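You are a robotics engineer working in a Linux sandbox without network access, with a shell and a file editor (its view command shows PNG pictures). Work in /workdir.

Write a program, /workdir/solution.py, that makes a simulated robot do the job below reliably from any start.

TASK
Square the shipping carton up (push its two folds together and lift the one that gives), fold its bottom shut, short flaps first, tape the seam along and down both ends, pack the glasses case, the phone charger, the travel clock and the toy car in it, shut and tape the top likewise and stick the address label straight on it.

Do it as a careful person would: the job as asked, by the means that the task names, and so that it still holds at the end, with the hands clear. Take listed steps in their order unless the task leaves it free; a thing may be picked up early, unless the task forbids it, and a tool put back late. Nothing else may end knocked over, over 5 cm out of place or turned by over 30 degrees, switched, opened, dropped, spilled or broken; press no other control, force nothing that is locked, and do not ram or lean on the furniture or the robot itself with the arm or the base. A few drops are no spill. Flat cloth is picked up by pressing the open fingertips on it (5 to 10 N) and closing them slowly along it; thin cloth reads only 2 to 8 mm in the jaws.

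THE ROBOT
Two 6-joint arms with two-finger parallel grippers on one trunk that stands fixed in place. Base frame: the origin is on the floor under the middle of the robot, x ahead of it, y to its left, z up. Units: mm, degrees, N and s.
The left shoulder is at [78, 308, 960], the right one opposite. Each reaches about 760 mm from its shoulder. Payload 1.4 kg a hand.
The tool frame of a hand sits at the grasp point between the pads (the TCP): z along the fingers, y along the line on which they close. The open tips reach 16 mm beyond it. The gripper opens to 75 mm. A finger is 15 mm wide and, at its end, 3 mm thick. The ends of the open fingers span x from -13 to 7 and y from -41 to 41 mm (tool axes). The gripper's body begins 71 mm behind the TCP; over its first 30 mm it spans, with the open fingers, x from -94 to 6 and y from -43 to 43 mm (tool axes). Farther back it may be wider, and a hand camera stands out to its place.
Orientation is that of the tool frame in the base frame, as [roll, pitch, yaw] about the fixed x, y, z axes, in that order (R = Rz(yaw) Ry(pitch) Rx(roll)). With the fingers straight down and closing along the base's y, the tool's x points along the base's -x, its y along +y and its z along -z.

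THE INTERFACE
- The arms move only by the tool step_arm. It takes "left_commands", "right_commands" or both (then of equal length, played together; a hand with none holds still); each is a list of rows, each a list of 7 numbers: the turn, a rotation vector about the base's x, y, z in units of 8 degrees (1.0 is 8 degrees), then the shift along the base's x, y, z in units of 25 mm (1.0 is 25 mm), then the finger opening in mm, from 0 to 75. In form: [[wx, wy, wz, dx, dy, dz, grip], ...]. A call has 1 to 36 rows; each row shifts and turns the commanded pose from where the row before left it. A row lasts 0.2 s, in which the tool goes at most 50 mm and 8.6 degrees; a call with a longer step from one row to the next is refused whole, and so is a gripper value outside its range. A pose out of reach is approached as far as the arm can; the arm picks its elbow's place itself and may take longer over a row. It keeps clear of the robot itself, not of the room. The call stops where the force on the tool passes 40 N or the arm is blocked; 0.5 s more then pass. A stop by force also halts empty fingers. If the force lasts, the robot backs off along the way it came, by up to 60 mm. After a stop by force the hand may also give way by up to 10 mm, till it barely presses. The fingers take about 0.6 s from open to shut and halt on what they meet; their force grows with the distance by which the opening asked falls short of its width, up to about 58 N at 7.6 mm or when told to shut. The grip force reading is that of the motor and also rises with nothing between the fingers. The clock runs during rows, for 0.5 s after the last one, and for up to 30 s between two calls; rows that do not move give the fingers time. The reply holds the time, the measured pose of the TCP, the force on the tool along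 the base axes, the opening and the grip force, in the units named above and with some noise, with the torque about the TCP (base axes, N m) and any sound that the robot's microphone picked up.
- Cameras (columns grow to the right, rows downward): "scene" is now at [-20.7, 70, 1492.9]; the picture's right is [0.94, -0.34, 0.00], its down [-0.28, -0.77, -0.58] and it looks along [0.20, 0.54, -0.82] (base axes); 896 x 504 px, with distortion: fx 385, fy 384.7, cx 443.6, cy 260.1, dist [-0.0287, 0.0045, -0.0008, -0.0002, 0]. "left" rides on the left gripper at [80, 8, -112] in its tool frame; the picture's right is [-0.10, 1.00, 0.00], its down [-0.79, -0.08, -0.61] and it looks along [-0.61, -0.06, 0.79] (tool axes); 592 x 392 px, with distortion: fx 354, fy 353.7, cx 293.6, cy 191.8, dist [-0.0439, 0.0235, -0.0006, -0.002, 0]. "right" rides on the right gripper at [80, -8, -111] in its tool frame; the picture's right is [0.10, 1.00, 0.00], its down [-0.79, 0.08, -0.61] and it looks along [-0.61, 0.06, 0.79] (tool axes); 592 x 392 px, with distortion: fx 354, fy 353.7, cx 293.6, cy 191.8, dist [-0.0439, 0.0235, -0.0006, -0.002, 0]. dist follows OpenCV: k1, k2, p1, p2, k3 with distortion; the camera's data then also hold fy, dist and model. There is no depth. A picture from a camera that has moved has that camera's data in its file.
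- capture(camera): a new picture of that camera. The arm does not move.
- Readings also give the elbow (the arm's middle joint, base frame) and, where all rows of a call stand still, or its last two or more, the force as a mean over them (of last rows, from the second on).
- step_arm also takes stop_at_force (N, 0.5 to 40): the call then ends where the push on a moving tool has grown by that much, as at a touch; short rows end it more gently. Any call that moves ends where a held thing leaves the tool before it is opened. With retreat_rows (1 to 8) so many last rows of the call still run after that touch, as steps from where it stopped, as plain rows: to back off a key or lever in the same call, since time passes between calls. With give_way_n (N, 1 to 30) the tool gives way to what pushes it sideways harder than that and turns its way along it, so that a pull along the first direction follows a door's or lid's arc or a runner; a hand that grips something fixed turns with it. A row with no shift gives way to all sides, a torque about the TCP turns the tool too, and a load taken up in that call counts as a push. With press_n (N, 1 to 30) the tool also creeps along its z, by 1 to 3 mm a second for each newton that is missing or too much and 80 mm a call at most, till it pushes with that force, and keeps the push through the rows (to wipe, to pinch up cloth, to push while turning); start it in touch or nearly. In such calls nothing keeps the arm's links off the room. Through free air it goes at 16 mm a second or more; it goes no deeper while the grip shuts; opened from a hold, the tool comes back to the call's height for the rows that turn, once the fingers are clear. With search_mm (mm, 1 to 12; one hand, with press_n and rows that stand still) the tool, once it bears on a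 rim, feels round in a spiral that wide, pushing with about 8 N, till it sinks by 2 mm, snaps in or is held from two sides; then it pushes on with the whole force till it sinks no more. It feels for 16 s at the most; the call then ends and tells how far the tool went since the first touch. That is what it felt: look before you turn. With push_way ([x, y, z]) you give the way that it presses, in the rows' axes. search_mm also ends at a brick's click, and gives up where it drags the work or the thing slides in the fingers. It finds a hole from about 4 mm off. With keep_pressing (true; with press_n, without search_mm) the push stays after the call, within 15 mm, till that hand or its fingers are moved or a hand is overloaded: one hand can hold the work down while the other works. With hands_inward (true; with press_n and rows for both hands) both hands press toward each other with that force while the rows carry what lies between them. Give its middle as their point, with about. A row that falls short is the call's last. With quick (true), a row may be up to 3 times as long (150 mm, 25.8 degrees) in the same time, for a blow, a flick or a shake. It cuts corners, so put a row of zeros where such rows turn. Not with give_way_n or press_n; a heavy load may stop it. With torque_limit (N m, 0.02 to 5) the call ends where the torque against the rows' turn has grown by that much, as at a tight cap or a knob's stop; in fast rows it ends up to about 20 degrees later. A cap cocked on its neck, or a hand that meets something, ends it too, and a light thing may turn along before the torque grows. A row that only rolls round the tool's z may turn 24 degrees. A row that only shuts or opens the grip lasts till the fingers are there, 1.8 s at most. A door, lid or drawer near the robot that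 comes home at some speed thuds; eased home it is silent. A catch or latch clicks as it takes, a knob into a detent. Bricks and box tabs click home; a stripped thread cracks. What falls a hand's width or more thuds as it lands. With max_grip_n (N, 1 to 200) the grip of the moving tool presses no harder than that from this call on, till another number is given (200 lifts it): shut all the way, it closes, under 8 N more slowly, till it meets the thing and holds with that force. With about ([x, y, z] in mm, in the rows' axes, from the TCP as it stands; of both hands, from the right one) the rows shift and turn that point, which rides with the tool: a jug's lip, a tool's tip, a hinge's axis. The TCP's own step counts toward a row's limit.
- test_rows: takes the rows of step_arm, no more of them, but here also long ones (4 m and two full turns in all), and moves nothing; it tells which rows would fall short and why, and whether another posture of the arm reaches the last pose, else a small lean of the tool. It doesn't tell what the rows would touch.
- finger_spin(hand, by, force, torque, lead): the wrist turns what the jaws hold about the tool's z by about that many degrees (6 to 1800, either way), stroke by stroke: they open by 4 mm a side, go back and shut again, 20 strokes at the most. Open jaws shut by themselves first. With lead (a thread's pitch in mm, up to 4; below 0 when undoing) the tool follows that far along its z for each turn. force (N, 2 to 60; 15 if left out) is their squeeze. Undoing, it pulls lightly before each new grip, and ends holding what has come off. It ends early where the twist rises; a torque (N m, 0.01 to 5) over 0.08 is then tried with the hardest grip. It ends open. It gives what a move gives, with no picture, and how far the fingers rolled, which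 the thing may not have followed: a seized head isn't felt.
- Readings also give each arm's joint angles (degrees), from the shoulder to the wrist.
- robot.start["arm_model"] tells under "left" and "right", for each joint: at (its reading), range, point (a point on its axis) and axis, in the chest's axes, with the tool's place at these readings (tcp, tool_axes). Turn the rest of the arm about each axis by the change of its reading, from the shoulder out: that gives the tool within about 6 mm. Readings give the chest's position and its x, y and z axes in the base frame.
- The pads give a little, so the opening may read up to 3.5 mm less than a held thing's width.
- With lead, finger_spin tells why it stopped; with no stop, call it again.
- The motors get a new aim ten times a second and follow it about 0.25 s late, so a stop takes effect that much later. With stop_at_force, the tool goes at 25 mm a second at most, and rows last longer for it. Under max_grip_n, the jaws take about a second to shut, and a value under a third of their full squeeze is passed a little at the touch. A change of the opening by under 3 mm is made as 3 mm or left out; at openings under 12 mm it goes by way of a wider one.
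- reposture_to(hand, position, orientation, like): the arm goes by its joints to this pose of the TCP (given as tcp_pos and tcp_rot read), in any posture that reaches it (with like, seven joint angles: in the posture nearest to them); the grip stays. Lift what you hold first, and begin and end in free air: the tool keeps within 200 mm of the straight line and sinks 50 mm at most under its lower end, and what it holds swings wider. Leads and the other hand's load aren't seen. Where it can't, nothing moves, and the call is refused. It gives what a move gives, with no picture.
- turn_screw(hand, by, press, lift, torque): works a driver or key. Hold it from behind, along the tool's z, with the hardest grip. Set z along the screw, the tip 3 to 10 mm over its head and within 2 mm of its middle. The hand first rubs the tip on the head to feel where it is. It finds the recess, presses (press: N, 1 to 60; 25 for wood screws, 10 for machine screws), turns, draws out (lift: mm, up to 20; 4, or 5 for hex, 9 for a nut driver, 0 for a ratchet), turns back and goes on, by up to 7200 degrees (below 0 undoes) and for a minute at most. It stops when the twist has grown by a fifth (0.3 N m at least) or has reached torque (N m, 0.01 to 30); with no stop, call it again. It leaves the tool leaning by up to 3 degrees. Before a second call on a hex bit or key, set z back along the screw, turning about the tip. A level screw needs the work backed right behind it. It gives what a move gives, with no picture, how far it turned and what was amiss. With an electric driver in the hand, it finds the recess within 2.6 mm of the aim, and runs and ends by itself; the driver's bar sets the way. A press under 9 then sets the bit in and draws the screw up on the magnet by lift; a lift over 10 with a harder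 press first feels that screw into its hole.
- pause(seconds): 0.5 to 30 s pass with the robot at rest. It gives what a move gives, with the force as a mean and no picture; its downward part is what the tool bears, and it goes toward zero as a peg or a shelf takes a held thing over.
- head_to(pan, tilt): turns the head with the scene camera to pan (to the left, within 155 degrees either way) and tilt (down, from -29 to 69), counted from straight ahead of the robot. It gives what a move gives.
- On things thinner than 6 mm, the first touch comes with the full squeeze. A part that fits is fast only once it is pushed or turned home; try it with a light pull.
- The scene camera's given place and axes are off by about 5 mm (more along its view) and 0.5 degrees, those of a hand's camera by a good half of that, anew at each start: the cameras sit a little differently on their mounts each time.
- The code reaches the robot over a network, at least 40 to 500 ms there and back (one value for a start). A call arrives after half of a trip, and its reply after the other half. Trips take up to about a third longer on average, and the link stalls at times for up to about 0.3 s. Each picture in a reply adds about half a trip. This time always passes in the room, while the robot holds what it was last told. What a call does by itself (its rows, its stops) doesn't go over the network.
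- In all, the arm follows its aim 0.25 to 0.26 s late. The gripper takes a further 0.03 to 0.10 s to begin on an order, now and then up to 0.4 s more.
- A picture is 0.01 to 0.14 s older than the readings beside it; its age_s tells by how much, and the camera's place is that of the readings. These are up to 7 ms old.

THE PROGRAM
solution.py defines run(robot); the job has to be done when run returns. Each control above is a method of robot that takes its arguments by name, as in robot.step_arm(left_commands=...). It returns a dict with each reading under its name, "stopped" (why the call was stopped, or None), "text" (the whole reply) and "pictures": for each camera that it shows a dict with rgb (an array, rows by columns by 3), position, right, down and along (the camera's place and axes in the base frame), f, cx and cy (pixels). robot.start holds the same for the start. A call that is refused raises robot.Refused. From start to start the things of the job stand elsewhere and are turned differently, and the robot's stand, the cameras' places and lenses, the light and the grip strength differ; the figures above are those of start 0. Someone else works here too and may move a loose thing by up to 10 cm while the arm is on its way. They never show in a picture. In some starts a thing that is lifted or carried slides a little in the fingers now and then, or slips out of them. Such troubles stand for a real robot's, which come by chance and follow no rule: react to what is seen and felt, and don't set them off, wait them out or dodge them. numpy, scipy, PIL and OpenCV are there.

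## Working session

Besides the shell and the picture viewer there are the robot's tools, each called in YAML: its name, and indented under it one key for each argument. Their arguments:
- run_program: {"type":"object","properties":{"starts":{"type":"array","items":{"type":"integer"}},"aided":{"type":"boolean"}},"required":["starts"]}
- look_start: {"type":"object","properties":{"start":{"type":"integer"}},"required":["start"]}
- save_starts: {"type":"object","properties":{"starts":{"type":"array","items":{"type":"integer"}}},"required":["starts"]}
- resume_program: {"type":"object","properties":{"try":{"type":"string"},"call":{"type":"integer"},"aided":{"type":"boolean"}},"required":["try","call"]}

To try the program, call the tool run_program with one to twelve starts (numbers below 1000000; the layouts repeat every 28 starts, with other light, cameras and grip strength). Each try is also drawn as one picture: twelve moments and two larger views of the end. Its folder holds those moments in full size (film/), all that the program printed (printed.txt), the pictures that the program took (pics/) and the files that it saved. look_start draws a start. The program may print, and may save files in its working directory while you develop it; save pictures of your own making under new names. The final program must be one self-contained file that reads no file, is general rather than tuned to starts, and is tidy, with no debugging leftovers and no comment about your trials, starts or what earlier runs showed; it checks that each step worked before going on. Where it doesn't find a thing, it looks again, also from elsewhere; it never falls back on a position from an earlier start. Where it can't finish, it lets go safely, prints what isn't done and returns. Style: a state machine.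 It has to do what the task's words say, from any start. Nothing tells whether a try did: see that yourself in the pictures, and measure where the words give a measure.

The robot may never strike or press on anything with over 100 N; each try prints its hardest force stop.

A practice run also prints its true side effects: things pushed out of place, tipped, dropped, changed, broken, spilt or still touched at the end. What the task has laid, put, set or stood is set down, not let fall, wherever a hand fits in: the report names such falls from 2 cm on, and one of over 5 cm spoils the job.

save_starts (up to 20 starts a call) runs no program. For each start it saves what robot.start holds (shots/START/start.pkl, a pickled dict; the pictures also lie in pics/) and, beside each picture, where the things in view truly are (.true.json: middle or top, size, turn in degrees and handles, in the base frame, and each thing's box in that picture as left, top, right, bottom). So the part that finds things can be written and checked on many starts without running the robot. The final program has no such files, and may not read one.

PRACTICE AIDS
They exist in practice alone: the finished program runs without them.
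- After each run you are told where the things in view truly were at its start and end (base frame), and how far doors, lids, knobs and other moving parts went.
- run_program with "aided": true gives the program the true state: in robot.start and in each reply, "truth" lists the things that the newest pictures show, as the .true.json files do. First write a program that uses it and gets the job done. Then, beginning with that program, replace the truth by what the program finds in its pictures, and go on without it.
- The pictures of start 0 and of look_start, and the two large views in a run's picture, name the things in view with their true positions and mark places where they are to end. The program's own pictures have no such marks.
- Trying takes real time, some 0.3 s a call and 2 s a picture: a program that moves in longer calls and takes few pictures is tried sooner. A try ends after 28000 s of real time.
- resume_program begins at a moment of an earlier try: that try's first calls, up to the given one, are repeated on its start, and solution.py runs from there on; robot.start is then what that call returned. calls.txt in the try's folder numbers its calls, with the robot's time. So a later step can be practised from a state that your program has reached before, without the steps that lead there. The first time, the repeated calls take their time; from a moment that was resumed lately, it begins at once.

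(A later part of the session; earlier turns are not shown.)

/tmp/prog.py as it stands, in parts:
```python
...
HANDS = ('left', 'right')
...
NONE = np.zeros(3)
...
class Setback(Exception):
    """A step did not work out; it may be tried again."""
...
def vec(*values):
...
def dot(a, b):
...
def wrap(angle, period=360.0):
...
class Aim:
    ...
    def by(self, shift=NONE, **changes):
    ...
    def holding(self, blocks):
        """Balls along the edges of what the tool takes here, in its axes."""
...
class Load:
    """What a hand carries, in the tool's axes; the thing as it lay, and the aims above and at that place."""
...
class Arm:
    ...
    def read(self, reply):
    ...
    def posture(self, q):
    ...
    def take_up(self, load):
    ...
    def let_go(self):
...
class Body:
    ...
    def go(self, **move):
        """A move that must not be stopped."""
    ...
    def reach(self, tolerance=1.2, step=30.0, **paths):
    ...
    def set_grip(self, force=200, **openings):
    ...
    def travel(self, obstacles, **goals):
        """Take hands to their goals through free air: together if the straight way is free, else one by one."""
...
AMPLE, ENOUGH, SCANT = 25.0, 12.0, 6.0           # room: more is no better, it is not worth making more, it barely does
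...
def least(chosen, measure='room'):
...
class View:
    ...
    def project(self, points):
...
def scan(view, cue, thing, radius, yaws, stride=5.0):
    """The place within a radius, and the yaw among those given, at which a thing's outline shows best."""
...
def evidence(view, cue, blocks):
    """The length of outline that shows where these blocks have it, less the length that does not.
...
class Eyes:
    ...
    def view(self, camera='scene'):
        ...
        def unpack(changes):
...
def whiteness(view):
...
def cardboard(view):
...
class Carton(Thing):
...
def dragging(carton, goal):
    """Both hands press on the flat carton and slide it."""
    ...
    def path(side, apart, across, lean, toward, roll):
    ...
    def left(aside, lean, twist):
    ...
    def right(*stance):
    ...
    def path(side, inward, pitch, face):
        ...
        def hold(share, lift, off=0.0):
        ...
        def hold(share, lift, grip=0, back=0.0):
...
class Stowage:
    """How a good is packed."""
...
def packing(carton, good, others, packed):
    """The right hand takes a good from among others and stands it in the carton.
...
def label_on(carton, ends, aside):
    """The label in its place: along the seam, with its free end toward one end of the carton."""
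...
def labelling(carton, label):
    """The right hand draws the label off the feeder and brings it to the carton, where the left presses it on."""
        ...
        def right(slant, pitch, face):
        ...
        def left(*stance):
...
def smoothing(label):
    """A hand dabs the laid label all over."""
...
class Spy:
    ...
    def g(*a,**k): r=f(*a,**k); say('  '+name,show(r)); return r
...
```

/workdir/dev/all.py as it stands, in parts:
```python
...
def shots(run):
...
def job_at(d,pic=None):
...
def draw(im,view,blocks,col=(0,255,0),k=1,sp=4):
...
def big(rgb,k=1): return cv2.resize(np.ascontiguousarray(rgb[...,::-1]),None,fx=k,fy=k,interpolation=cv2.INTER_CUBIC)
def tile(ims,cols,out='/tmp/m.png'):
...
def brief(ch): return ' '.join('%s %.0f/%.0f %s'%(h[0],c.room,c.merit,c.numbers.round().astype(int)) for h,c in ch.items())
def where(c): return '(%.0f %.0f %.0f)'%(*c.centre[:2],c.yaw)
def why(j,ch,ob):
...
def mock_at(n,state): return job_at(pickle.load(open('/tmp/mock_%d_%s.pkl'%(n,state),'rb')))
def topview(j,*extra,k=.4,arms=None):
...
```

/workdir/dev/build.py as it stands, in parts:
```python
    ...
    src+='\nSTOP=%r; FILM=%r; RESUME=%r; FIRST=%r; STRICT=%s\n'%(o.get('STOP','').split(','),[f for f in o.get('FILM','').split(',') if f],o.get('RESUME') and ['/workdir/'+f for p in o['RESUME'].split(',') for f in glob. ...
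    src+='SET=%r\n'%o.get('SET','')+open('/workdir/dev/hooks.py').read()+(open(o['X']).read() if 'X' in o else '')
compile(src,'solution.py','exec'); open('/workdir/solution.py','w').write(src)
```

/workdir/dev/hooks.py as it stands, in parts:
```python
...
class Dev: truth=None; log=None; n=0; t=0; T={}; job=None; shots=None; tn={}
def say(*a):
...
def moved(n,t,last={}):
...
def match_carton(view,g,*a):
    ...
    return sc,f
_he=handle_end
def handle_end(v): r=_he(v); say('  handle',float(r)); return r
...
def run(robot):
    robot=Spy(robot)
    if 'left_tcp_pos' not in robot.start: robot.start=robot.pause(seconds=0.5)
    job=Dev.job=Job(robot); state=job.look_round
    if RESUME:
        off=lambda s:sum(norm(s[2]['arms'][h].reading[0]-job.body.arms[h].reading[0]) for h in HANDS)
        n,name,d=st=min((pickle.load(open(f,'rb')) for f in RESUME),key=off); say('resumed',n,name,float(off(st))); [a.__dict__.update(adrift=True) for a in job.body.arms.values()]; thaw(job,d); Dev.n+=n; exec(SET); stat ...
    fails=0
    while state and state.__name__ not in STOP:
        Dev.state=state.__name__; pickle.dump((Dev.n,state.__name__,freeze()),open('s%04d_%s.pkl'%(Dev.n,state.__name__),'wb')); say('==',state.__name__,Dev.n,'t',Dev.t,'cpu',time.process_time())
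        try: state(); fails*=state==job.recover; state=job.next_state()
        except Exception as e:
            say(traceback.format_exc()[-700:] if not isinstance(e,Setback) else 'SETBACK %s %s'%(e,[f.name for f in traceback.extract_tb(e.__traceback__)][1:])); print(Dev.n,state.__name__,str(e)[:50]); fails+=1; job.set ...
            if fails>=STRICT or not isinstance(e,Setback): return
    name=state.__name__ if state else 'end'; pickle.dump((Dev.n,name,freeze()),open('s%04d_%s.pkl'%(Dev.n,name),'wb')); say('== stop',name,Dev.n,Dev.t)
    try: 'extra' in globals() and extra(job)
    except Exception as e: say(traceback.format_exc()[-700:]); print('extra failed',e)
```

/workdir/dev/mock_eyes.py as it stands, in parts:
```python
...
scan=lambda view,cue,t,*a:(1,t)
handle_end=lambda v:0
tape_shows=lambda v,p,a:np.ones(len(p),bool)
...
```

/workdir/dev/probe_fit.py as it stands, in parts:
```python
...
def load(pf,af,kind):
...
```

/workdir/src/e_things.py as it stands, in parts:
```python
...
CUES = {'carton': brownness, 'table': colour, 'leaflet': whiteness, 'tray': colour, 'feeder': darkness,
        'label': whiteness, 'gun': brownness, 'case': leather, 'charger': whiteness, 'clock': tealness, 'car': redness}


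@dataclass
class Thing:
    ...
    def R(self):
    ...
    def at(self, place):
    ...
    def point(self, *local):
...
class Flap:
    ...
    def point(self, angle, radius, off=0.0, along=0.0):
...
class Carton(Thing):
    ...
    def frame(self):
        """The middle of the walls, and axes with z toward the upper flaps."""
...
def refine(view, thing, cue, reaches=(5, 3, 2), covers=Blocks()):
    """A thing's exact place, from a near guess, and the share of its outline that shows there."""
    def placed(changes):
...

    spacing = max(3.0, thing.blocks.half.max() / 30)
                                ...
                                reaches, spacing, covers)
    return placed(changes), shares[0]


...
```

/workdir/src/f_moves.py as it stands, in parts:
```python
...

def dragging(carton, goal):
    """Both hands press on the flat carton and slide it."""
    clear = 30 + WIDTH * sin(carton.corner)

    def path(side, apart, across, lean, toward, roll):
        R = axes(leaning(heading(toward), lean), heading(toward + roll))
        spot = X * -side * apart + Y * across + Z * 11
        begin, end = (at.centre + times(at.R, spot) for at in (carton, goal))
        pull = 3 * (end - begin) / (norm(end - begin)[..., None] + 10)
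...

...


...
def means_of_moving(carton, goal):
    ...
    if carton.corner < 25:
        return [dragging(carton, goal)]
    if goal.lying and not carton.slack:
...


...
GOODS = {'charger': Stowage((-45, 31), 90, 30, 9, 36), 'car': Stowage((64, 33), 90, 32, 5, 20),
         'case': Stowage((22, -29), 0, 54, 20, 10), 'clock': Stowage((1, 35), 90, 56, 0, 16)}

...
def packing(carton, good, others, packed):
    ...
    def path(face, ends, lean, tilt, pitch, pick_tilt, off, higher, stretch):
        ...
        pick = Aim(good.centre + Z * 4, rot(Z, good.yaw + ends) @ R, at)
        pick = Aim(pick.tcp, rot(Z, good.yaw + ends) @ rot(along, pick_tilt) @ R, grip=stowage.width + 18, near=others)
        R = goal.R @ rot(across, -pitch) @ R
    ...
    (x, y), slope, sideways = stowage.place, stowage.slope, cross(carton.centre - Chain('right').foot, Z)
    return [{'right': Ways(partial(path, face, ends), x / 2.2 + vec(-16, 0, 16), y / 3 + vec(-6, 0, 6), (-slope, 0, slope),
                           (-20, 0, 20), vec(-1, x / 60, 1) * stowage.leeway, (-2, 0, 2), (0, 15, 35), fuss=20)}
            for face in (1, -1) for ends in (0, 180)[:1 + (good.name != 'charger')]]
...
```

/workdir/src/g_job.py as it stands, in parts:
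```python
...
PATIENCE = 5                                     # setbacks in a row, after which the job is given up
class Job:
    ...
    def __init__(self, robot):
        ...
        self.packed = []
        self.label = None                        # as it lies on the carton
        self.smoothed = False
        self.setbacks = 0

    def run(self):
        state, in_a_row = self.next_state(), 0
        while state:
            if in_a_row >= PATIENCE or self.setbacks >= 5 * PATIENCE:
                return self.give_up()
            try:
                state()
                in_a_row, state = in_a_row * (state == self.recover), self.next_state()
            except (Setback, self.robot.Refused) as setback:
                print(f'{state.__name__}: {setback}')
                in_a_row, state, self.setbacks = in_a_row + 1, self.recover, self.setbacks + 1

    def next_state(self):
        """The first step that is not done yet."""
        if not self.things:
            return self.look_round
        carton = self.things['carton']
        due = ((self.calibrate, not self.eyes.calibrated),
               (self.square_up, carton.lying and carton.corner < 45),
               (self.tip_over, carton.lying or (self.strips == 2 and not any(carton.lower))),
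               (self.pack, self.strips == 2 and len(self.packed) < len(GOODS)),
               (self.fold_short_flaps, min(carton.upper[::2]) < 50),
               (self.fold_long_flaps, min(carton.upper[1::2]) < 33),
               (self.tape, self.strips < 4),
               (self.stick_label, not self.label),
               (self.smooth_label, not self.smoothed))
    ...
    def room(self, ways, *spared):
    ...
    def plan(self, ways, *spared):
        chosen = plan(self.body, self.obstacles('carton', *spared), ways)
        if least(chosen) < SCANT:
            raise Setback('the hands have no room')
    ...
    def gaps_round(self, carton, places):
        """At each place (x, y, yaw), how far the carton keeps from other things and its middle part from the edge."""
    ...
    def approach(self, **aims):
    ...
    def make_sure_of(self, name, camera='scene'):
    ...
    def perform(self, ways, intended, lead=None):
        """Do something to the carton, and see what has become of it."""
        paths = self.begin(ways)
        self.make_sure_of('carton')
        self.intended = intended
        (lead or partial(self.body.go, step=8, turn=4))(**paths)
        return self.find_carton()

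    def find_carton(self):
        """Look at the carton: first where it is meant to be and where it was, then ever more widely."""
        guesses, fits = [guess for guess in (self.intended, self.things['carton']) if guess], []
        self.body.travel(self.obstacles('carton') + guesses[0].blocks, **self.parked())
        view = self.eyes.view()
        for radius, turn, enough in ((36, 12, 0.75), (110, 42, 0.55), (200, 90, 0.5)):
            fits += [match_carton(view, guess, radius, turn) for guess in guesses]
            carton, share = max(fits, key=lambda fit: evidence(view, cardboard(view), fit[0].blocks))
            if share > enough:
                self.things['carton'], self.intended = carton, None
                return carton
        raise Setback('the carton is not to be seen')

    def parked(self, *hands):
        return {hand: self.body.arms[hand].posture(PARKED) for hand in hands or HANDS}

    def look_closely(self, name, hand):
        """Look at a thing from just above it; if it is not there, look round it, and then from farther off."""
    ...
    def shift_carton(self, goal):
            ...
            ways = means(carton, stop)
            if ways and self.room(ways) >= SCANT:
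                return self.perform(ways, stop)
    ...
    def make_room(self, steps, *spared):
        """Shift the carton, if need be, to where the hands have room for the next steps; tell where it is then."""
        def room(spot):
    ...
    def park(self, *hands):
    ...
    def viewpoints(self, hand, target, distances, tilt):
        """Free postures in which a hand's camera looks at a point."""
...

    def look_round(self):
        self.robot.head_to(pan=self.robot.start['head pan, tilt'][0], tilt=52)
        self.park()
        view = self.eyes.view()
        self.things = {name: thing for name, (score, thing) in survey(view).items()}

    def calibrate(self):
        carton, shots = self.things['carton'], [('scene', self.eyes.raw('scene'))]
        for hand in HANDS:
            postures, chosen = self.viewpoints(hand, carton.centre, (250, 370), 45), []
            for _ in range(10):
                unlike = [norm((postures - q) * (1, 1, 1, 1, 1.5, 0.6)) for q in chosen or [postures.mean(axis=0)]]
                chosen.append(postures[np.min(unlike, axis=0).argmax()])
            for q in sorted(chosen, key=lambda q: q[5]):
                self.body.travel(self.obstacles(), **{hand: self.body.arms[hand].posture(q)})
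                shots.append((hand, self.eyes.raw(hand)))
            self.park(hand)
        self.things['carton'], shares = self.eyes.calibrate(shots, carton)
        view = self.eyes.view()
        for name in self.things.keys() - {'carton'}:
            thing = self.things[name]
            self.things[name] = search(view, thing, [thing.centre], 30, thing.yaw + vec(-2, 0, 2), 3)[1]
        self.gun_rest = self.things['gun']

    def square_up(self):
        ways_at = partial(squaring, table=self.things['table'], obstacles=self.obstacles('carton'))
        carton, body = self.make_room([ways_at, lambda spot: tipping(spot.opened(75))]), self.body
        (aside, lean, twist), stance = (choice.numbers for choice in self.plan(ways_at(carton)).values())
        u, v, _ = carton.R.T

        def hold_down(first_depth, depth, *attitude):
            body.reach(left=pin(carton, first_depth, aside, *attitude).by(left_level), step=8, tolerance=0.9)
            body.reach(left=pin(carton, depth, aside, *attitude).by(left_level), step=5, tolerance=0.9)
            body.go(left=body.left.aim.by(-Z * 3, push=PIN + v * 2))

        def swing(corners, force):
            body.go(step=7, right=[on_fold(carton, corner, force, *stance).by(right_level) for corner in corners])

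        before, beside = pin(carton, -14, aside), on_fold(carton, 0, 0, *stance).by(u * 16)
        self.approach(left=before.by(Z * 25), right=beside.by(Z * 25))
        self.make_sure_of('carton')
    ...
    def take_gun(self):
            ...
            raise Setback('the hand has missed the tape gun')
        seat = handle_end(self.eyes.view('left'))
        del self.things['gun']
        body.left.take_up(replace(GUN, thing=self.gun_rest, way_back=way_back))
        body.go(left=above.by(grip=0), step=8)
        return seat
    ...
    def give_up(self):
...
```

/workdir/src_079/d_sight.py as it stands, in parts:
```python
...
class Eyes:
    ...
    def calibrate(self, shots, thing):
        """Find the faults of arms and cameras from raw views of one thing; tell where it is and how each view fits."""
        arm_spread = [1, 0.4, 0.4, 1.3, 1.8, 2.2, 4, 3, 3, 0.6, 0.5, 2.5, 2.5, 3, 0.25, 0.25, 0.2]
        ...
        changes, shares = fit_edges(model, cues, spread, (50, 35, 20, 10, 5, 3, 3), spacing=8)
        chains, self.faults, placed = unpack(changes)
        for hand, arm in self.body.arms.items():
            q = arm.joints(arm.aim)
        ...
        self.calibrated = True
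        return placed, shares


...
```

```bash
cd /workdir; dev/L 30 130 | grep -v "^[0-9]* \(take\|set_\|put_\)\|plan l 25/25 \[ 0 60" | head -150
```

```text
resumed 540 tape 0.5
== tape 540 t 0 cpu 0.5
  plan l 25/25 [  3   1 130 227]
  found 543 gun 0.66 [-3.4  4.7] 1
  handle 7.0
  plan l 25/25 [48] r 25/24 [ 72  16 109 152]
  handle 7.0
  plan l 25/25 [48] r 25/24 [ 72  16 109 152]
562 tape r 2,-3,-4 p14 w0 ktf=53 rw=88 C=406,-55,792/137/90 G[-4. -7. -3.]
563 tape l 0,-1,9 p0 w22 ktf=53 rw=88 C=406,-55,792/137/90 G[-4. -7. -3.]
  >> 565 heard: rip, rip, rip, rip
  >> 566 heard: rip, snap, rip, snap
567 tape l 1,-2,-1 p0 w22 r 2,0,-1 p0 w0 rw=88 C=408,-55,792/136/90 G[-3. -3.  0.]
  seen 574 (456 3 -42.8) S c90 [90 90 90 90] -> (460 1 -44.0) S c90 [90 90 90 90] 0.95 err [106. 111.   1.] -180.0 
  seen 574 (456 3 -42.8) S c90 [88 52 81 46] -> (460 1 -44.0) S c90 [86 87 82 86] 0.94 err [106. 111.   1.] -180.0 
  tape ##########
  tape #####
== tape 575 t 1353.7 cpu 5.0
  plan l 25/21 [ 45 -44   0] r 22/14 [ 29 -45   0]
582 perf l -4,0,-2 p0 w75 r 2,1,2 p0 w75 rw=88 C=574,-15,792/-127/90
  seen 585 (517 26 -128.2) S c90 [90 90 90 90] -> (512 28 -127.5) S c90 [90 90 90 90] 0.85 err [-1. -4.  1.] -0.5 
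  seen 585 (460 1 -224.0) S c90 [90 90 90 90] -> (465 23 -216.4) S c90 [90 90 90 90] 0.43 err [-154.  -24.    1.] -89.4 
  plan l 25/23 [43 28  0] r 25/22 [42 39  0]
593 perf l 3,-1,5 p0 w75 r -1,3,1 p0 w75 rw=88 C=578,110,792/-45/90
  seen 596 (526 53 -45.2) S c90 [90 90 90 90] -> (526 54 -45.0) S c90 [90 90 90 90] 0.94 err [ 2. -2.  1.] 0.0 
  seen 596 (512 28 -127.5) S c90 [90 90 90 90] -> (479 54 -134.8) S c90 [90 90 90 90] 0.47 err [ -44. -110.    1.] -89.8 
  plan l 25/25 [  3   1 130 227]
  found 600 gun 0.74 [ 1.7 -0.3] 0
  handle 6.7
  plan l 22/22 [48] r 25/23 [ 77  22  86 146]
  handle 6.7
  plan l 22/22 [48] r 25/23 [ 73  27  98 164]
619 tape r -8,-7,-4 p14 w0 rw=88 C=578,110,792/-45/90 G[-3. -4. -3.]
620 tape l -1,0,3 p0 w22 rw=88 C=578,110,792/-45/90 G[-3. -4. -3.]
  >> 625 heard: rip, rip, rip, rip
  >> 626 heard: rip, snap, rip, snap
627 tape l 1,0,2 p0 w22 r -1,-3,-4 p0 w0 rw=88 C=583,108,792/-46/90 G[-3. -4. -0.]
  seen 634 (526 54 -45.0) S c90 [90 90 90 90] -> (530 53 -46.1) S c90 [90 90 90 90] 0.96 err [ 2. -2.  1.] -0.1 
  seen 634 (526 54 -45.0) S c90 [90 90 90 90] -> (530 53 -46.1) S c90 [90 90 90 90] 0.96 err [ 2. -2.  1.] -0.1 
  tape ####################
  tape #####
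== stick_label 635 t 1517.8 cpu 30.2
  plan r 25/18 [ 29  15 306 234]
  found 641 label 0.73 [ 6.5 -3.9] 0
  plan r 20/19 [28 11  0] l 25/24 [ 15 -34 203]
644 stic r 1,-2,0 p0 w30  C=583,108,792/-46/90 label=767,-205,815/-73/0
648 stic r 0,1,-4 p0 w0  C=583,108,792/-46/90 label=747,-213,886/-72/26
655 stic r 0,2,5 p0 w0  C=583,108,792/-46/90 label=478,75,872/-134/28
659 stic r 0,1,6 p0 w0  C=583,108,792/-46/90 label=481,71,855/-134/9
663 stic l -2,2,2 p8 w0 rw=88 C=583,108,792/-46/90 label=481,71,853/-135/5
664 stic r 2,1,-4 p0 w14 rw=88 C=583,108,792/-46/90 label=480,72,846/-136/0
665 stic l 0,1,-5 p0 w0 rw=88 C=583,108,792/-46/90
  seen 668 (530 53 -46.1) S c90 [90 90 90 90] -> (530 53 -46.0) S c90 [90 90 90 90] 0.97 err [ 2. -2.  1.] 0.0 
== smooth_label 669 t 1580.0 cpu 33.1
  plan l 25/19 [ 10 -25 263]
679 perf l 1,-1,-4 p0 w0  C=583,108,792/-46/90
  seen 681 (530 53 -46.0) S c90 [90 90 90 90] -> (530 53 -46.1) S c90 [90 90 90 90] 0.96 err [ 2. -2.  1.] -0.1 
== stop end 681 1637.3
```

```bash
cd /workdir; ls runs/090_start30/film | tr '\n' ' '; cat > /tmp/a.py <<'E'
exec(open('/workdir/dev/all.py').read())
ims=[]
for e in shots('runs/090_start30'):
    if e[0]<634: continue
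    j=job_at(e[3],e[2]); v=j.eyes.view(e[1]); print(e[0],e[1],end='; ')
    if e[1]=='scene':
        if e[0] in(634,668): continue
        im=big(e[2]['rgb'],2); x,y=v.project(j.things['carton'].point(0,0,80))*2
        if j.label: draw(im,v,j.label.blocks,k=2)
        ims.append(cv2.getRectSubPix(im,(444,294),(float(x),float(y))))
    else: ims.append(big(e[2]['rgb'],.75))
tile(ims,3)
E
python3 /tmp/a.py
```

```text
00_1106s.png 01_1232s.png 02_1286s.png 03_1354s.png 04_1381s.png 05_1416s.png 06_1435s.png 07_1457s.png 08_1519s.png 09_1580s.png 10_1590s.png 11_1638s.png 634 scene; 635 scene; 641 right; 654 right; 660 scene; 668 scene; 669 scene; 673 scene; 681 scene; 
```

View /tmp/m.png

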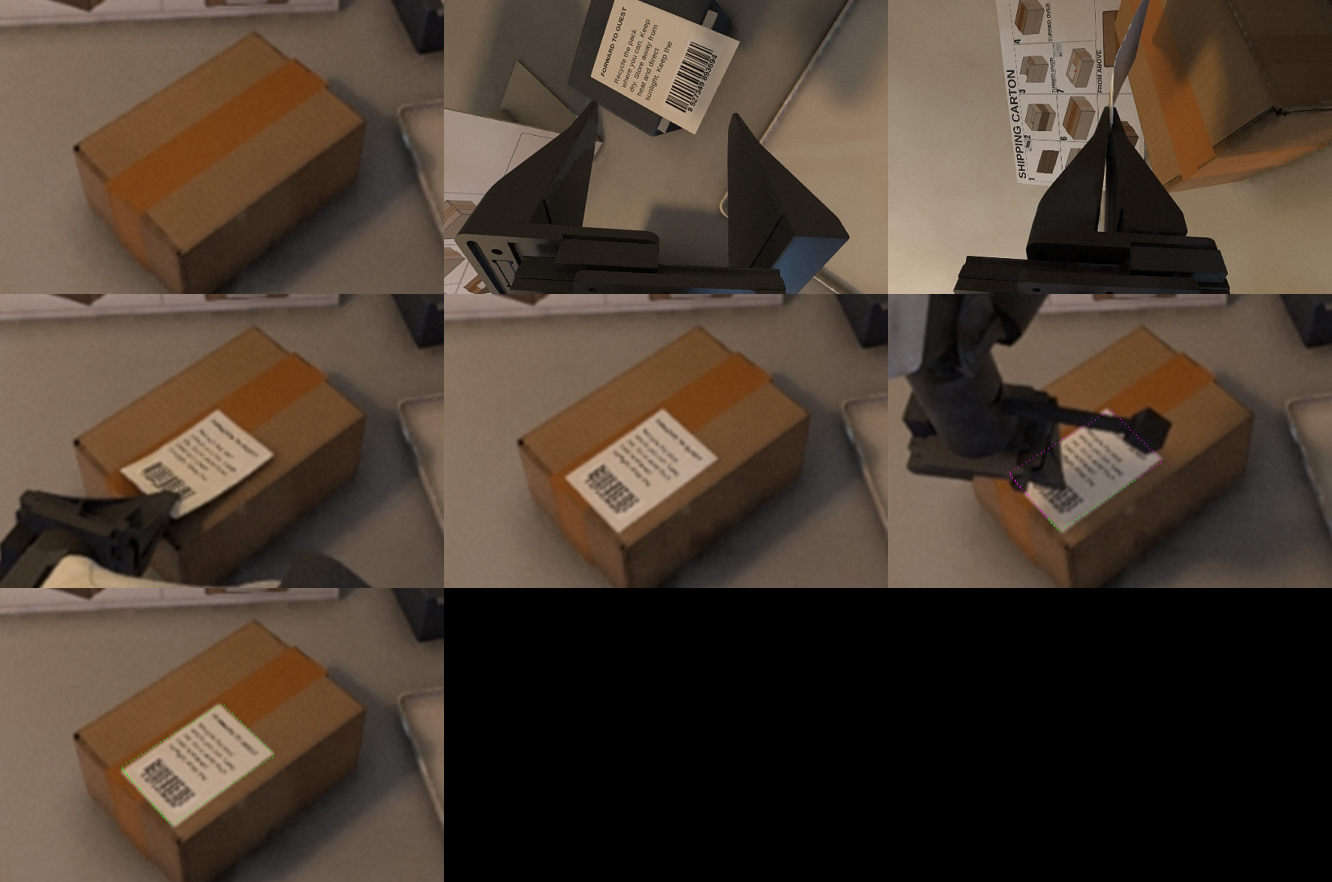

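```bash
cd /workdir && grep -h "handle" runs/079_*/log.txt | awk '{printf "%s ",$2}'; echo; cat > /tmp/e.py <<'E'
import sys; sys.path.insert(0,'/workdir/dev'); from ed import *
sub('things',"""'clock': tealness, 'car': redness}
""","""'clock': tealness, 'car': redness}
# The scores from which a match in a view of the whole table is beyond doubt.
CONVINCING = dict.fromkeys(CUES, 0.52) | {'clock': 0.42, 'leaflet': 0.48, 'charger': 0.72, 'label': 0.7}
""")
put('job','''
    def look_round(self):
        """Find all things; turn the head to either side for those that do not show clearly."""
        pan, found = self.robot.start['head pan, tilt'][0], {}
        self.park()
        for aside, tilt in ((0, 52), (-25, 45), (25, 45), (0, 64)):
            self.robot.head_to(pan=pan + aside, tilt=tilt)
            for name, match in survey(self.eyes.view()).items():
                if name not in found or found[name][0] < min(match[0], CONVINCING[name]):
                    found[name] = match
            if all(score >= CONVINCING[name] for name, (score, _) in found.items()):
                break
        self.robot.head_to(pan=pan, tilt=52)
        if found['carton'][0] < CONVINCING['carton']:
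            raise Setback('the flat carton is not to be seen')
        self.things = {name: thing for name, (_, thing) in found.items()}

    def find_label(self, carton):
        """The label on the carton's top."""
        view = self.eyes.view()
        score, label = scan(view, whiteness(view), label_on(carton, 0, 0), 80, carton.yaw + np.arange(45, 136, 2), 3)
        return label if score > 0.4 else None

    def stick_label(self):
        body, label = self.body, self.things['label']
        if dot(self.things['feeder'].centre - label.centre, label.R[:, 1]) < 0:
            self.things['label'] = label = label.moved(NONE, 180)
        carton = self.make_room([partial(labelling, label=label)], 'label')
        self.look_closely('label', 'right')
        label = replace(self.things['label'], yaw=label.yaw + wrap(self.things['label'].yaw - label.yaw, 180))
        chosen = self.plan(labelling(carton, label), 'label')
        (before, hold, lifted, above, laid, away), (waiting, *_, press) = chosen['right'].aims, chosen['left'].aims
        self.approach(right=before)
        body.reach(right=hold, step=8)
        body.set_grip(right=0)
        body.right.take_up(Load(balls=hold.holding(label.blocks)))
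        body.go(right=lifted, step=4)
        self.approach(right=above)
        body.reach(right=above.by(Z * -25), step=6, tolerance=2)
        body.go(right=laid, step=6)
        if not self.find_label(carton):
            body.right.let_go()
            raise Setback('the label is not in the hand')
        self.approach(left=waiting)
        body.go(left=[press.by(Z * 6, push=NONE), press], step=8)
        body.right.let_go()
        self.labelled = True
        body.go(right=[laid.by(grip=away.grip), away], step=4)
        body.go(left=waiting)

    def smooth_label(self):
        label = self.find_label(self.find_carton())
        if not label:
            raise Setback('the label is not on the carton')
        carton = self.perform(smoothing(label), None)
        label = self.find_label(carton)
        if not label or abs(wrap(label.yaw - carton.yaw, 90)) > 8:
            raise Setback('the label does not lie straight on the carton')
        self.smoothed = True
''',after='pack')
sub('job',"""        self.label = None                        # as it lies on the carton
        self.smoothed = False
""","""        self.labelled = self.smoothed = False
""","(self.stick_label, not self.label)","(self.stick_label, not self.labelled)",
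"""        self.things['carton'], shares = self.eyes.calibrate(shots, carton)
""","""        self.make_sure_of('carton')
        self.things['carton'] = self.eyes.calibrate(shots, carton)
""",
"""        seat = handle_end(self.eyes.view('left'))
        del""","""        seat = handle_end(self.eyes.view('left'))
        if not 2 < seat < 11:
            raise Setback('the tape gun sits badly in the hand')
        del""")
sub('sight','''tell where it is and how each view fits."""''','''tell where it is."""''',
"""        chains, self.faults, placed = unpack(changes)
""","""        if np.median(shares) < 0.5:
            raise Setback('the views of the carton do not agree')
        chains, self.faults, placed = unpack(changes)
""","        return placed, shares\n","        return placed\n")
put('job','''
    def find_carton(self):
        """Look at the carton: where it is meant to be and where it was, ever more widely, at last from a hand."""
        guesses = [guess for guess in (self.intended, self.things['carton']) if guess]
        obstacles = self.obstacles('carton') + guesses[0].blocks
        for camera in ('scene', 'left'):
            lookouts = self.viewpoints(camera, guesses[0].frame[0], (400, 500), 45)[:1] if camera in HANDS else ()
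            self.body.travel(obstacles, **self.parked() | {camera: self.body.left.posture(q) for q in lookouts})
            view, fits = self.eyes.view(camera), []
            for radius, turn, enough in ((36, 12, 0.7), (110, 42, 0.55), (200, 90, 0.5)):
                fits += [match_carton(view, guess, radius, turn) for guess in guesses]
                carton, share = max(fits, key=lambda fit: evidence(view, cardboard(view), fit[0].blocks))
                if share > enough:
                    self.things['carton'], self.intended = carton, None
                    return carton
        raise Setback('the carton is not to be seen')
''')
sub('/workdir/dev/hooks.py',"_he=handle_end","""_fe=fit_edges
def fit_edges(m,cues,*a,**k):
    r=_fe(m,cues,*a,**k)
    if len(cues)>5: say('  shares',*['%.0f'%(100*s) for s in np.percentile(r[1],(0,25,50))])
    return r
_sv=survey
def survey(v): r=_sv(v); say('  survey',*['%s %.2f'%(n,s) for n,(s,t) in r.items() if s<CONVINCING[n]+.06]); return r
_he=handle_end""")
E
python3 /tmp/e.py && python3 dev/build.py STRICT=3 && (timeout 560 python3 dev/mock.py 13 2>&1 | cut -c1-900 & timeout 560 python3 dev/mock.py 15 2>&1 | cut -c1-900; wait)
```

```text
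7.1 7.1 5.6 5.6 6.0 5.9 5.3 5.2 6.6 6.6 6.8 6.8 6.5 6.5 6.3 6.4 6.7 6.9 5.1 5.1 5.9 8.7 8.5 8.9 8.8 8.6 1.0 4.7 7.5 7.6 7.0 6.8 7.3 7.2 8.1 8.2 7.0 7.1 
15 |su >(468 179 -74) SETBACK the hands cannot shift the carton ['square_up', 'make_room', '_s', 'shift_carton'] sim 4 cpu 15
13 |su 15 |to >(444 96 -50) 11 19 |fsf 18 |flf >(412 68 -51) 25 14 |t 25 25 25 SETBACK the tape gun sits badly in the hand ['tape', 'take_gun'] sim 215 cpu 95
```

```bash
cd /workdir && sed -i 's/handle_end=lambda v:0/handle_end=lambda v:7/' dev/mock_eyes.py && cat > /tmp/a.py <<'E'
exec(open('/workdir/dev/all.py').read())
j=mock_at(15,'square_up'); c=j.things['carton']; g=c.at(vec(468,179,-74))
print({n:where(t) for n,t in j.things.items()})
print(list(np.round(list(j.gaps_round(c,np.linspace(c.place,g.place,9))))))
a=topview(j,g); b=cv2.resize(cv2.imread(glob.glob('shots/15/pics/*scene.png')[0]),(782,440))
d=cv2.resize(cv2.imread(glob.glob('shots/0/pics/*scene.png')[0]),(782,440))
cv2.imwrite('/tmp/m.png',np.vstack([np.hstack([a,b]),np.hstack([a*0,d])]))
E
python3 /tmp/a.py; python3 -c "
import json,glob
for t in json.load(open(glob.glob('/workdir/shots/0/pics/*scene.true.json')[0])):
    print(t['name'],t.get('centre'),t.get('yaw'),end='; ')" 2>&1 | cut -c1-900
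```

```text
{'carton': '(501 223 14)', 'gun': '(462 453 16)', 'clock': '(540 -163 99)', 'case': '(446 -167 96)', 'car': '(535 -86 97)', 'tray': '(492 -164 94)', 'charger': '(541 -239 90)', 'label': '(714 -111 -48)', 'feeder': '(746 -82 132)', 'leaflet': '(735 342 -92)', 'table': '(701 249 -79)'}
[np.float64(29.0), np.float64(48.0), np.float64(34.0), np.float64(23.0), np.float64(18.0), np.float64(5.0), np.float64(0.0), np.float64(13.0), np.float64(25.0)]
Traceback (most recent call last):
  File "<string>", line 4, in <module>
    print(t['name'],t.get('centre'),t.get('yaw'),end='; ')
          ~^^^^^^^^
TypeError: string indices must be integers, not 'str'
```

View /tmp/m.png

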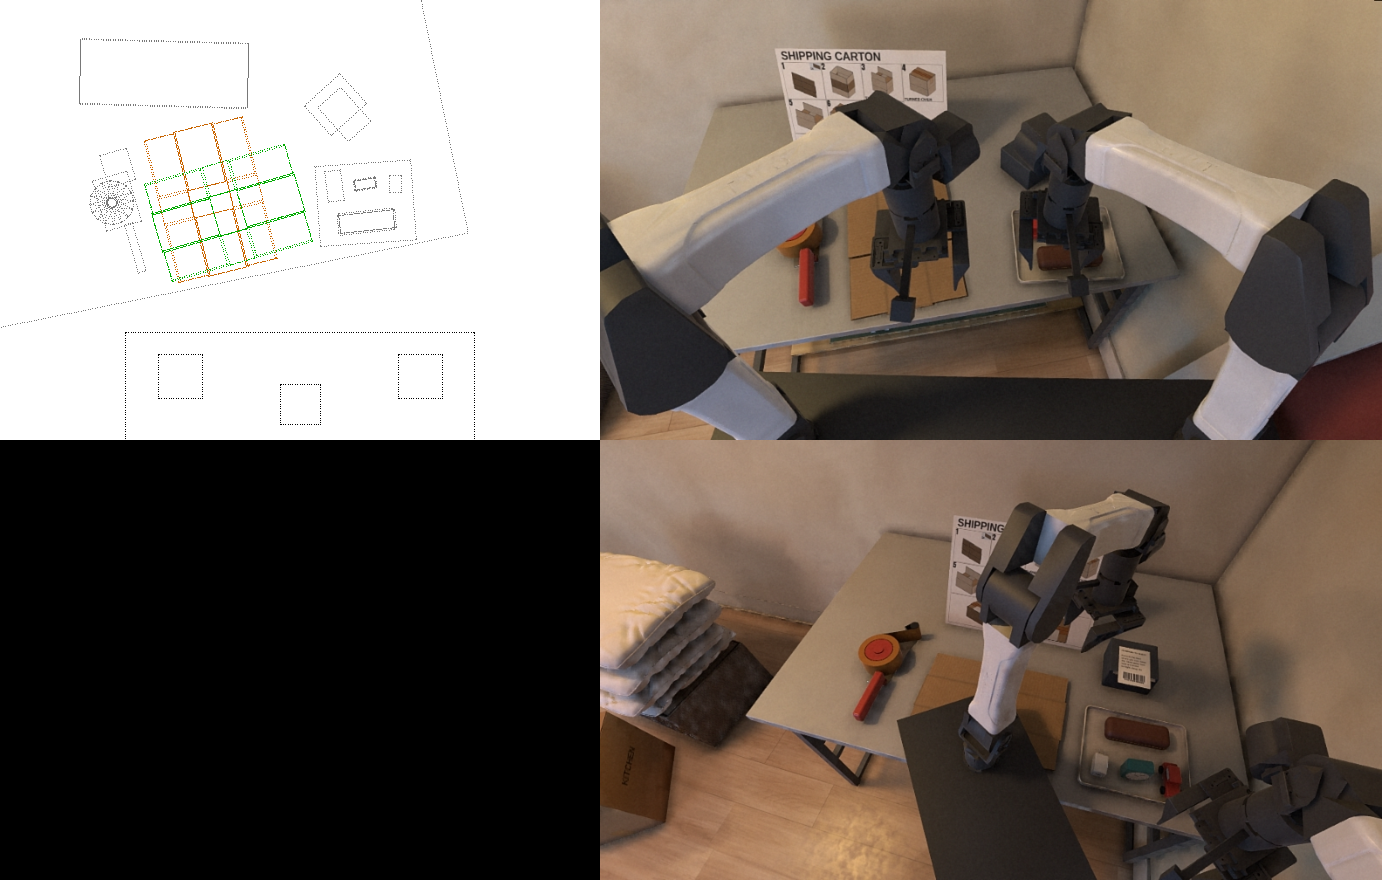

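```bash
cd /workdir && cat > /tmp/e.py <<'E'
import sys; sys.path.insert(0,'/workdir/dev'); from ed import *
sub('moves','''def dragging(carton, goal):
    """Both hands press on the flat carton and slide it."""''','''def dragging(carton, goal, crosswise):
    """Both hands press on the flat carton and slide it."""''',
"        spot = X * -side * apart + Y * across + Z * 11\n","        spot = Z * 11 + (X * across * 3.5 + Y * side * apart * 0.7 if crosswise else Y * across - X * side * apart)\n",
"return [dragging(carton, goal)]","return [dragging(carton, goal, crosswise) for crosswise in (False, True)]")
E
python3 /tmp/e.py && python3 dev/build.py STRICT=3 && (timeout 560 python3 dev/mock.py 13 2>&1 | cut -c1-900 & timeout 560 python3 dev/mock.py 15 2>&1 | cut -c1-900; wait)
```

```text
13 |su 15 |to >(444 96 -50) 11 19 |fsf 18 |flf >(412 68 -51) 25 14 |t 25 25 25 25 25 |t >(439 1 -44) 20 >(439 1 -44) 25 25 25 25 21 21 |to >(467 27 -73) 25 25 |to 25 |p 25 21 |p 25 >(418 -41 -43) 25 16 |p 25 SETBACK the hands have no room ['pack', '_p', 'g', 'plan'] sim 548 cpu 190
  NOWAY [ 47.  10. 154. -19. 136.  75.] 11@1 [ -5. -30.  80.  50.  90.   0.] 87@38 [ 47.  10. 154. -19. 136.  75.] [ 21.  69.  47.  41.  32. -43.]
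  NOWAY [ 47.  10. 154. -19. 136.  75.] 11@1 [ -5. -30.  80.  50.  90.   0.] 87@38 [ 47.  10. 154. -19. 136.  75.] [ -5. -30.  80.  50.  90.  -0.]
15 |su >(468 179 -74) 24 6 |to 22 |fsf 16 |flf >(466 112 -39) 10 14 |t 25 25 25 25 25 |t >(470 102 -52) 23 >(470 102 -52) 25 25 25 25 21 21 |to >(489 114 -66) 25 25 |to 25 |p 25 >(404 87 -64) 25 22 |p 25 >(394 53 -1) 25 25 |p 25 14 |p 25 21 |fsf >(403 143 -56) 21 18 |flf 10 |t >(481 145 -31) 12 25 25 25 25 25 |t >(481 145 -31) 12 >(481 145 -31) 25 25 25 25 25 25 |sl 25 19 |sl 25 sim 1060 cpu 270
```

```bash
cd /workdir && cat > /tmp/a.py <<'E'
exec(open('/workdir/dev/all.py').read())
j=mock_at(13,'pack')
c=j.things['carton']; g=j.things['case']; print(j.packed,{n:where(t) for n,t in j.things.items()})
ob=j.obstacles('carton','tray','clock','case')
for w in packing(c,g,j.things['tray'].bulk+j.things['clock'].bulk,j.packed):
    ch=plan(j.body,ob,w); print(brief(ch)[:10],why(j,ch,ob))
E
python3 /tmp/a.py; timeout 500 python3 dev/pk.py all 2>&1 | cut -c1-260
```

```text
['charger', 'car'] {'carton': '(418 -41 -43)', 'clock': '(303 -416 90)', 'case': '(209 -406 87)', 'tray': '(255 -410 85)', 'label': '(490 -402 -94)', 'feeder': '(516 -404 -94)', 'leaflet': '(574 -67 -107)', 'table': '(641 -83 -104)', 'gun': '(522 316 -11)'}
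r -2/-8 [  r[ 7 -7  3 19  7  0 15] -2:near30@2 -2:ob9@1
r -4/-8 [  r[  8  -7   3 -14   8   0  15] -4:near30@2 -4:ob6@1
r -2/-5 [1 r[11 -9 -1 17 10  0 13] -2:ob4@1 -1:near30@2 22:lo5@0
r -2/-6 [  r[ 11  -9   0 -17   6   0  15] -2:ob5@1 -2:near30@2
1 cha 21 -21,0  car(485 -67 -35) 15 11,2  cas 16 -6,0  clo 24 1,-1 cpu 21
2 cha(456 -9 -45) 21 -21,1  car 21 15,0  cas(458 -32 -9) 17 0,-11  clo 21 0,1 cpu 32
3 cha 23 -3,5  car(419 -26 -16) 24 8,3  cas 16 2,-2  clo 24 -1,0 cpu 22
4 cha(379 67 -59) 23 0,4  car 14 14,0  cas(379 67 -59) r[  6  -5   6 -16   4   0  20] 11:near13@2 15:hi3@3 16:lo2@1  clo 23 -6,-7 cpu 31
5 cha(386 -108 -86) 19 -24,0  car(401 -111 -23) 25 18,-4  cas 16 0,9  clo 24 -1,0 cpu 48
6 cha 22 -1,3  car(469 -101 -23) 24 8,3  cas 19 8,0  clo 23 0,0 cpu 24
7 cha(418 60 -70) 22 -35,3  car(422 44 -1) 25 11,-4  cas 14 2,0  clo 17 -12,-4 cpu 19
8 cha(399 44 -38) 20 -31,0  car 18 11,3  cas(418 -1 8) 19 4,0  clo 23 -7,-1 cpu 36
9 cha(381 89 -34) 20 -17,5  car 21 12,1  cas(376 60 -2) 17 3,2  clo 24 -2,0 cpu 35
10 cha 22 -5,0  car(466 -52 -16) 25 14,7  cas 17 3,-1  clo 23 -2,-2 cpu 21
11 cha(445 -5 -70) 22 -12,3  car 14 17,-2  cas(439 -25 -2) 18 0,4  clo 23 -1,0 cpu 32
12 cha 23 -5,2  car(479 -94 -26) 25 17,5  cas 16 3,2  clo 23 0,0 cpu 25
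13 cha(368 16 -70) 19 -24,0  car(379 -0 -37) 16 19,0  cas(379 -0 -37) r[11 -9 -1 16  8  0 14] -2:ob6@1 -0:near30@2 17:lo5@0  clo 24 -1,0 cpu 74
14 cha(376 95 -29) 20 -17,3  car 25 17,4  cas(371 48 12) 19 2,-3  clo 23 -1,0 cpu 27
15 cha(390 88 -61) 19 -22,1  car(394 53 -1) 25 10,-6  cas 16 0,-3  clo 22 -6,-6 cpu 26
16 cha 17 -8,0  car(376 63 -18) 25 10,6  cas 15 5,-1  clo 24 1,-1 cpu 23
```

```bash
cd /workdir && python3 - <<'E'
import sys; sys.path.insert(0,'/workdir/dev'); from ed import *
sub('moves',"Stowage((22, -29), 0, 54, 20, 10)","Stowage((22, -29), 0, 54, 48, 12)","x / 2.2 + vec(-16, 0, 16)","x / 2.2 + vec(-1, 0, 1) * (16 + stowage.leeway / 4)","vec(-1, x / 60, 1) * stowage.leeway","vec(-1, x / 70, 1) * stowage.leeway","(-20, 0, 20), vec","(-25, 0, 25), vec","grip=stowage.width + 18","grip=min(stowage.width + 18, 70)")
E
python3 /tmp/a.py; (timeout 550 python3 dev/pk.py 13,17,18,19,20,21 2>&1 | cut -c1-260 & timeout 550 python3 dev/pk.py 22,23,24,25,27,4 2>&1 | cut -c1-260; wait)
```

```text
['charger', 'car'] {'carton': '(418 -41 -43)', 'clock': '(303 -416 90)', 'case': '(209 -406 87)', 'tray': '(255 -410 85)', 'label': '(490 -402 -94)', 'feeder': '(516 -404 -94)', 'leaflet': '(574 -67 -107)', 'table': '(641 -83 -104)', 'gun': '(522 316 -11)'}
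r 1/-5 [-1 r[-1 -6 -3 21 25  0 19] 1:ob5@1 2:near30@2
r -1/-6 [  r[  4  -7   3 -18   3   0  13] -1:ob4@1 -1:near30@2
r 2/-2 [14 r[14 -9 -2 21 19  0 15] 2:ob4@1 2:near14@2 22:lo5@0
r 2/-4 [ 1 r[ 13  -8  -2 -24  -2   0  16] 2:ob5@1 3:near30@2
13 cha(368 16 -70) 20 -23,1  car(374 -15 -34) 15 18,3  cas(374 -15 -34) r[ 10 -11   4  -7  45   0  18] 3:near23@2 5:ob7@0 20:hi3@3  clo 24 -1,0 cpu 71
17 cha 20 -28,1  car 15 14,-3  cas(532 -219 -42) 20 7,0  clo 24 -2,1 cpu 23
18 cha(430 29 -79) 22 -5,4  car(444 6 -30) 24 10,6  cas 15 4,0  clo 24 1,-2 cpu 46
19 cha(467 19 -33) 13 -22,7  car 25 14,-6  cas 12 4,1  clo 23 9,0 cpu 5
20 cha(447 -57 -79) 19 -21,0  car(480 -87 -30) 24 9,-3  cas 21 8,0  clo 23 -3,7 cpu 47
21 cha(422 30 -27) 16 -34,0  car 24 8,-2  cas 15 4,0  clo 23 9,0 cpu 22
4 cha(387 79 -45) 21 -17,2  car 18 16,0  cas(397 63 -27) 13 3,17  clo 22 8,4 cpu 34
22 cha 20 -29,4  car(409 -169 -36) 20 8,-2  cas 20 8,1  clo 23 -1,-4 cpu 43
23 cha 20 -33,3  car(439 -205 -50) 13 10,0  cas 18 9,12  clo 15 -2,-8 cpu 44
24 cha 22 4,5  car(354 64 -5) 25 9,6  cas 19 7,0  clo 23 0,-1 cpu 22
25 cha 21 -14,4  car(482 -96 -97) r[23 14  6 -4  5  1 20] 7:near30@2  cas(492 -110 -30) 18 7,1  clo 23 0,0 cpu 42
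27 cha 20 -8,0  car(444 38 -29) 25 12,-5  cas 12 3,-1  clo 23 1,2 cpu 34
```

```bash
cd /workdir && python3 - <<'E'
import sys; sys.path.insert(0,'/workdir/dev'); from ed import *
put('job','''
    def run(self):
        state = self.next_state()
        while state and self.in_a_row < PATIENCE and self.setbacks < 5 * PATIENCE:
            state = self.go_through(state)
        if state:
            self.give_up()

    def go_through(self, state):
        try:
            state()
        except (Setback, self.robot.Refused) as setback:
            print(f'{state.__name__}: {setback}')
            self.in_a_row, self.setbacks = self.in_a_row + 1, self.setbacks + 1
            return self.recover
        if state != self.recover:
            self.in_a_row = 0
        return self.next_state()

    @property
    def least_room(self):
        """What the hands make do with; less when a step has failed before."""
        return max(0, SCANT - 3 * self.in_a_row)
''')
sub('job',"        self.setbacks = 0\n","        self.setbacks = self.in_a_row = 0\n","if least(chosen) < SCANT:","if least(chosen) < self.least_room:","self.room(ways) >= SCANT:","self.room(ways) >= self.least_room:")
sub('/workdir/dev/hooks.py',"        Dev.state=state.__name__; pickle","        job.in_a_row=fails; Dev.state=state.__name__; pickle")
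E
python3 dev/build.py STRICT=4 && rm -rf src_091 && cp -r src src_091
```

```text
(no output)
```

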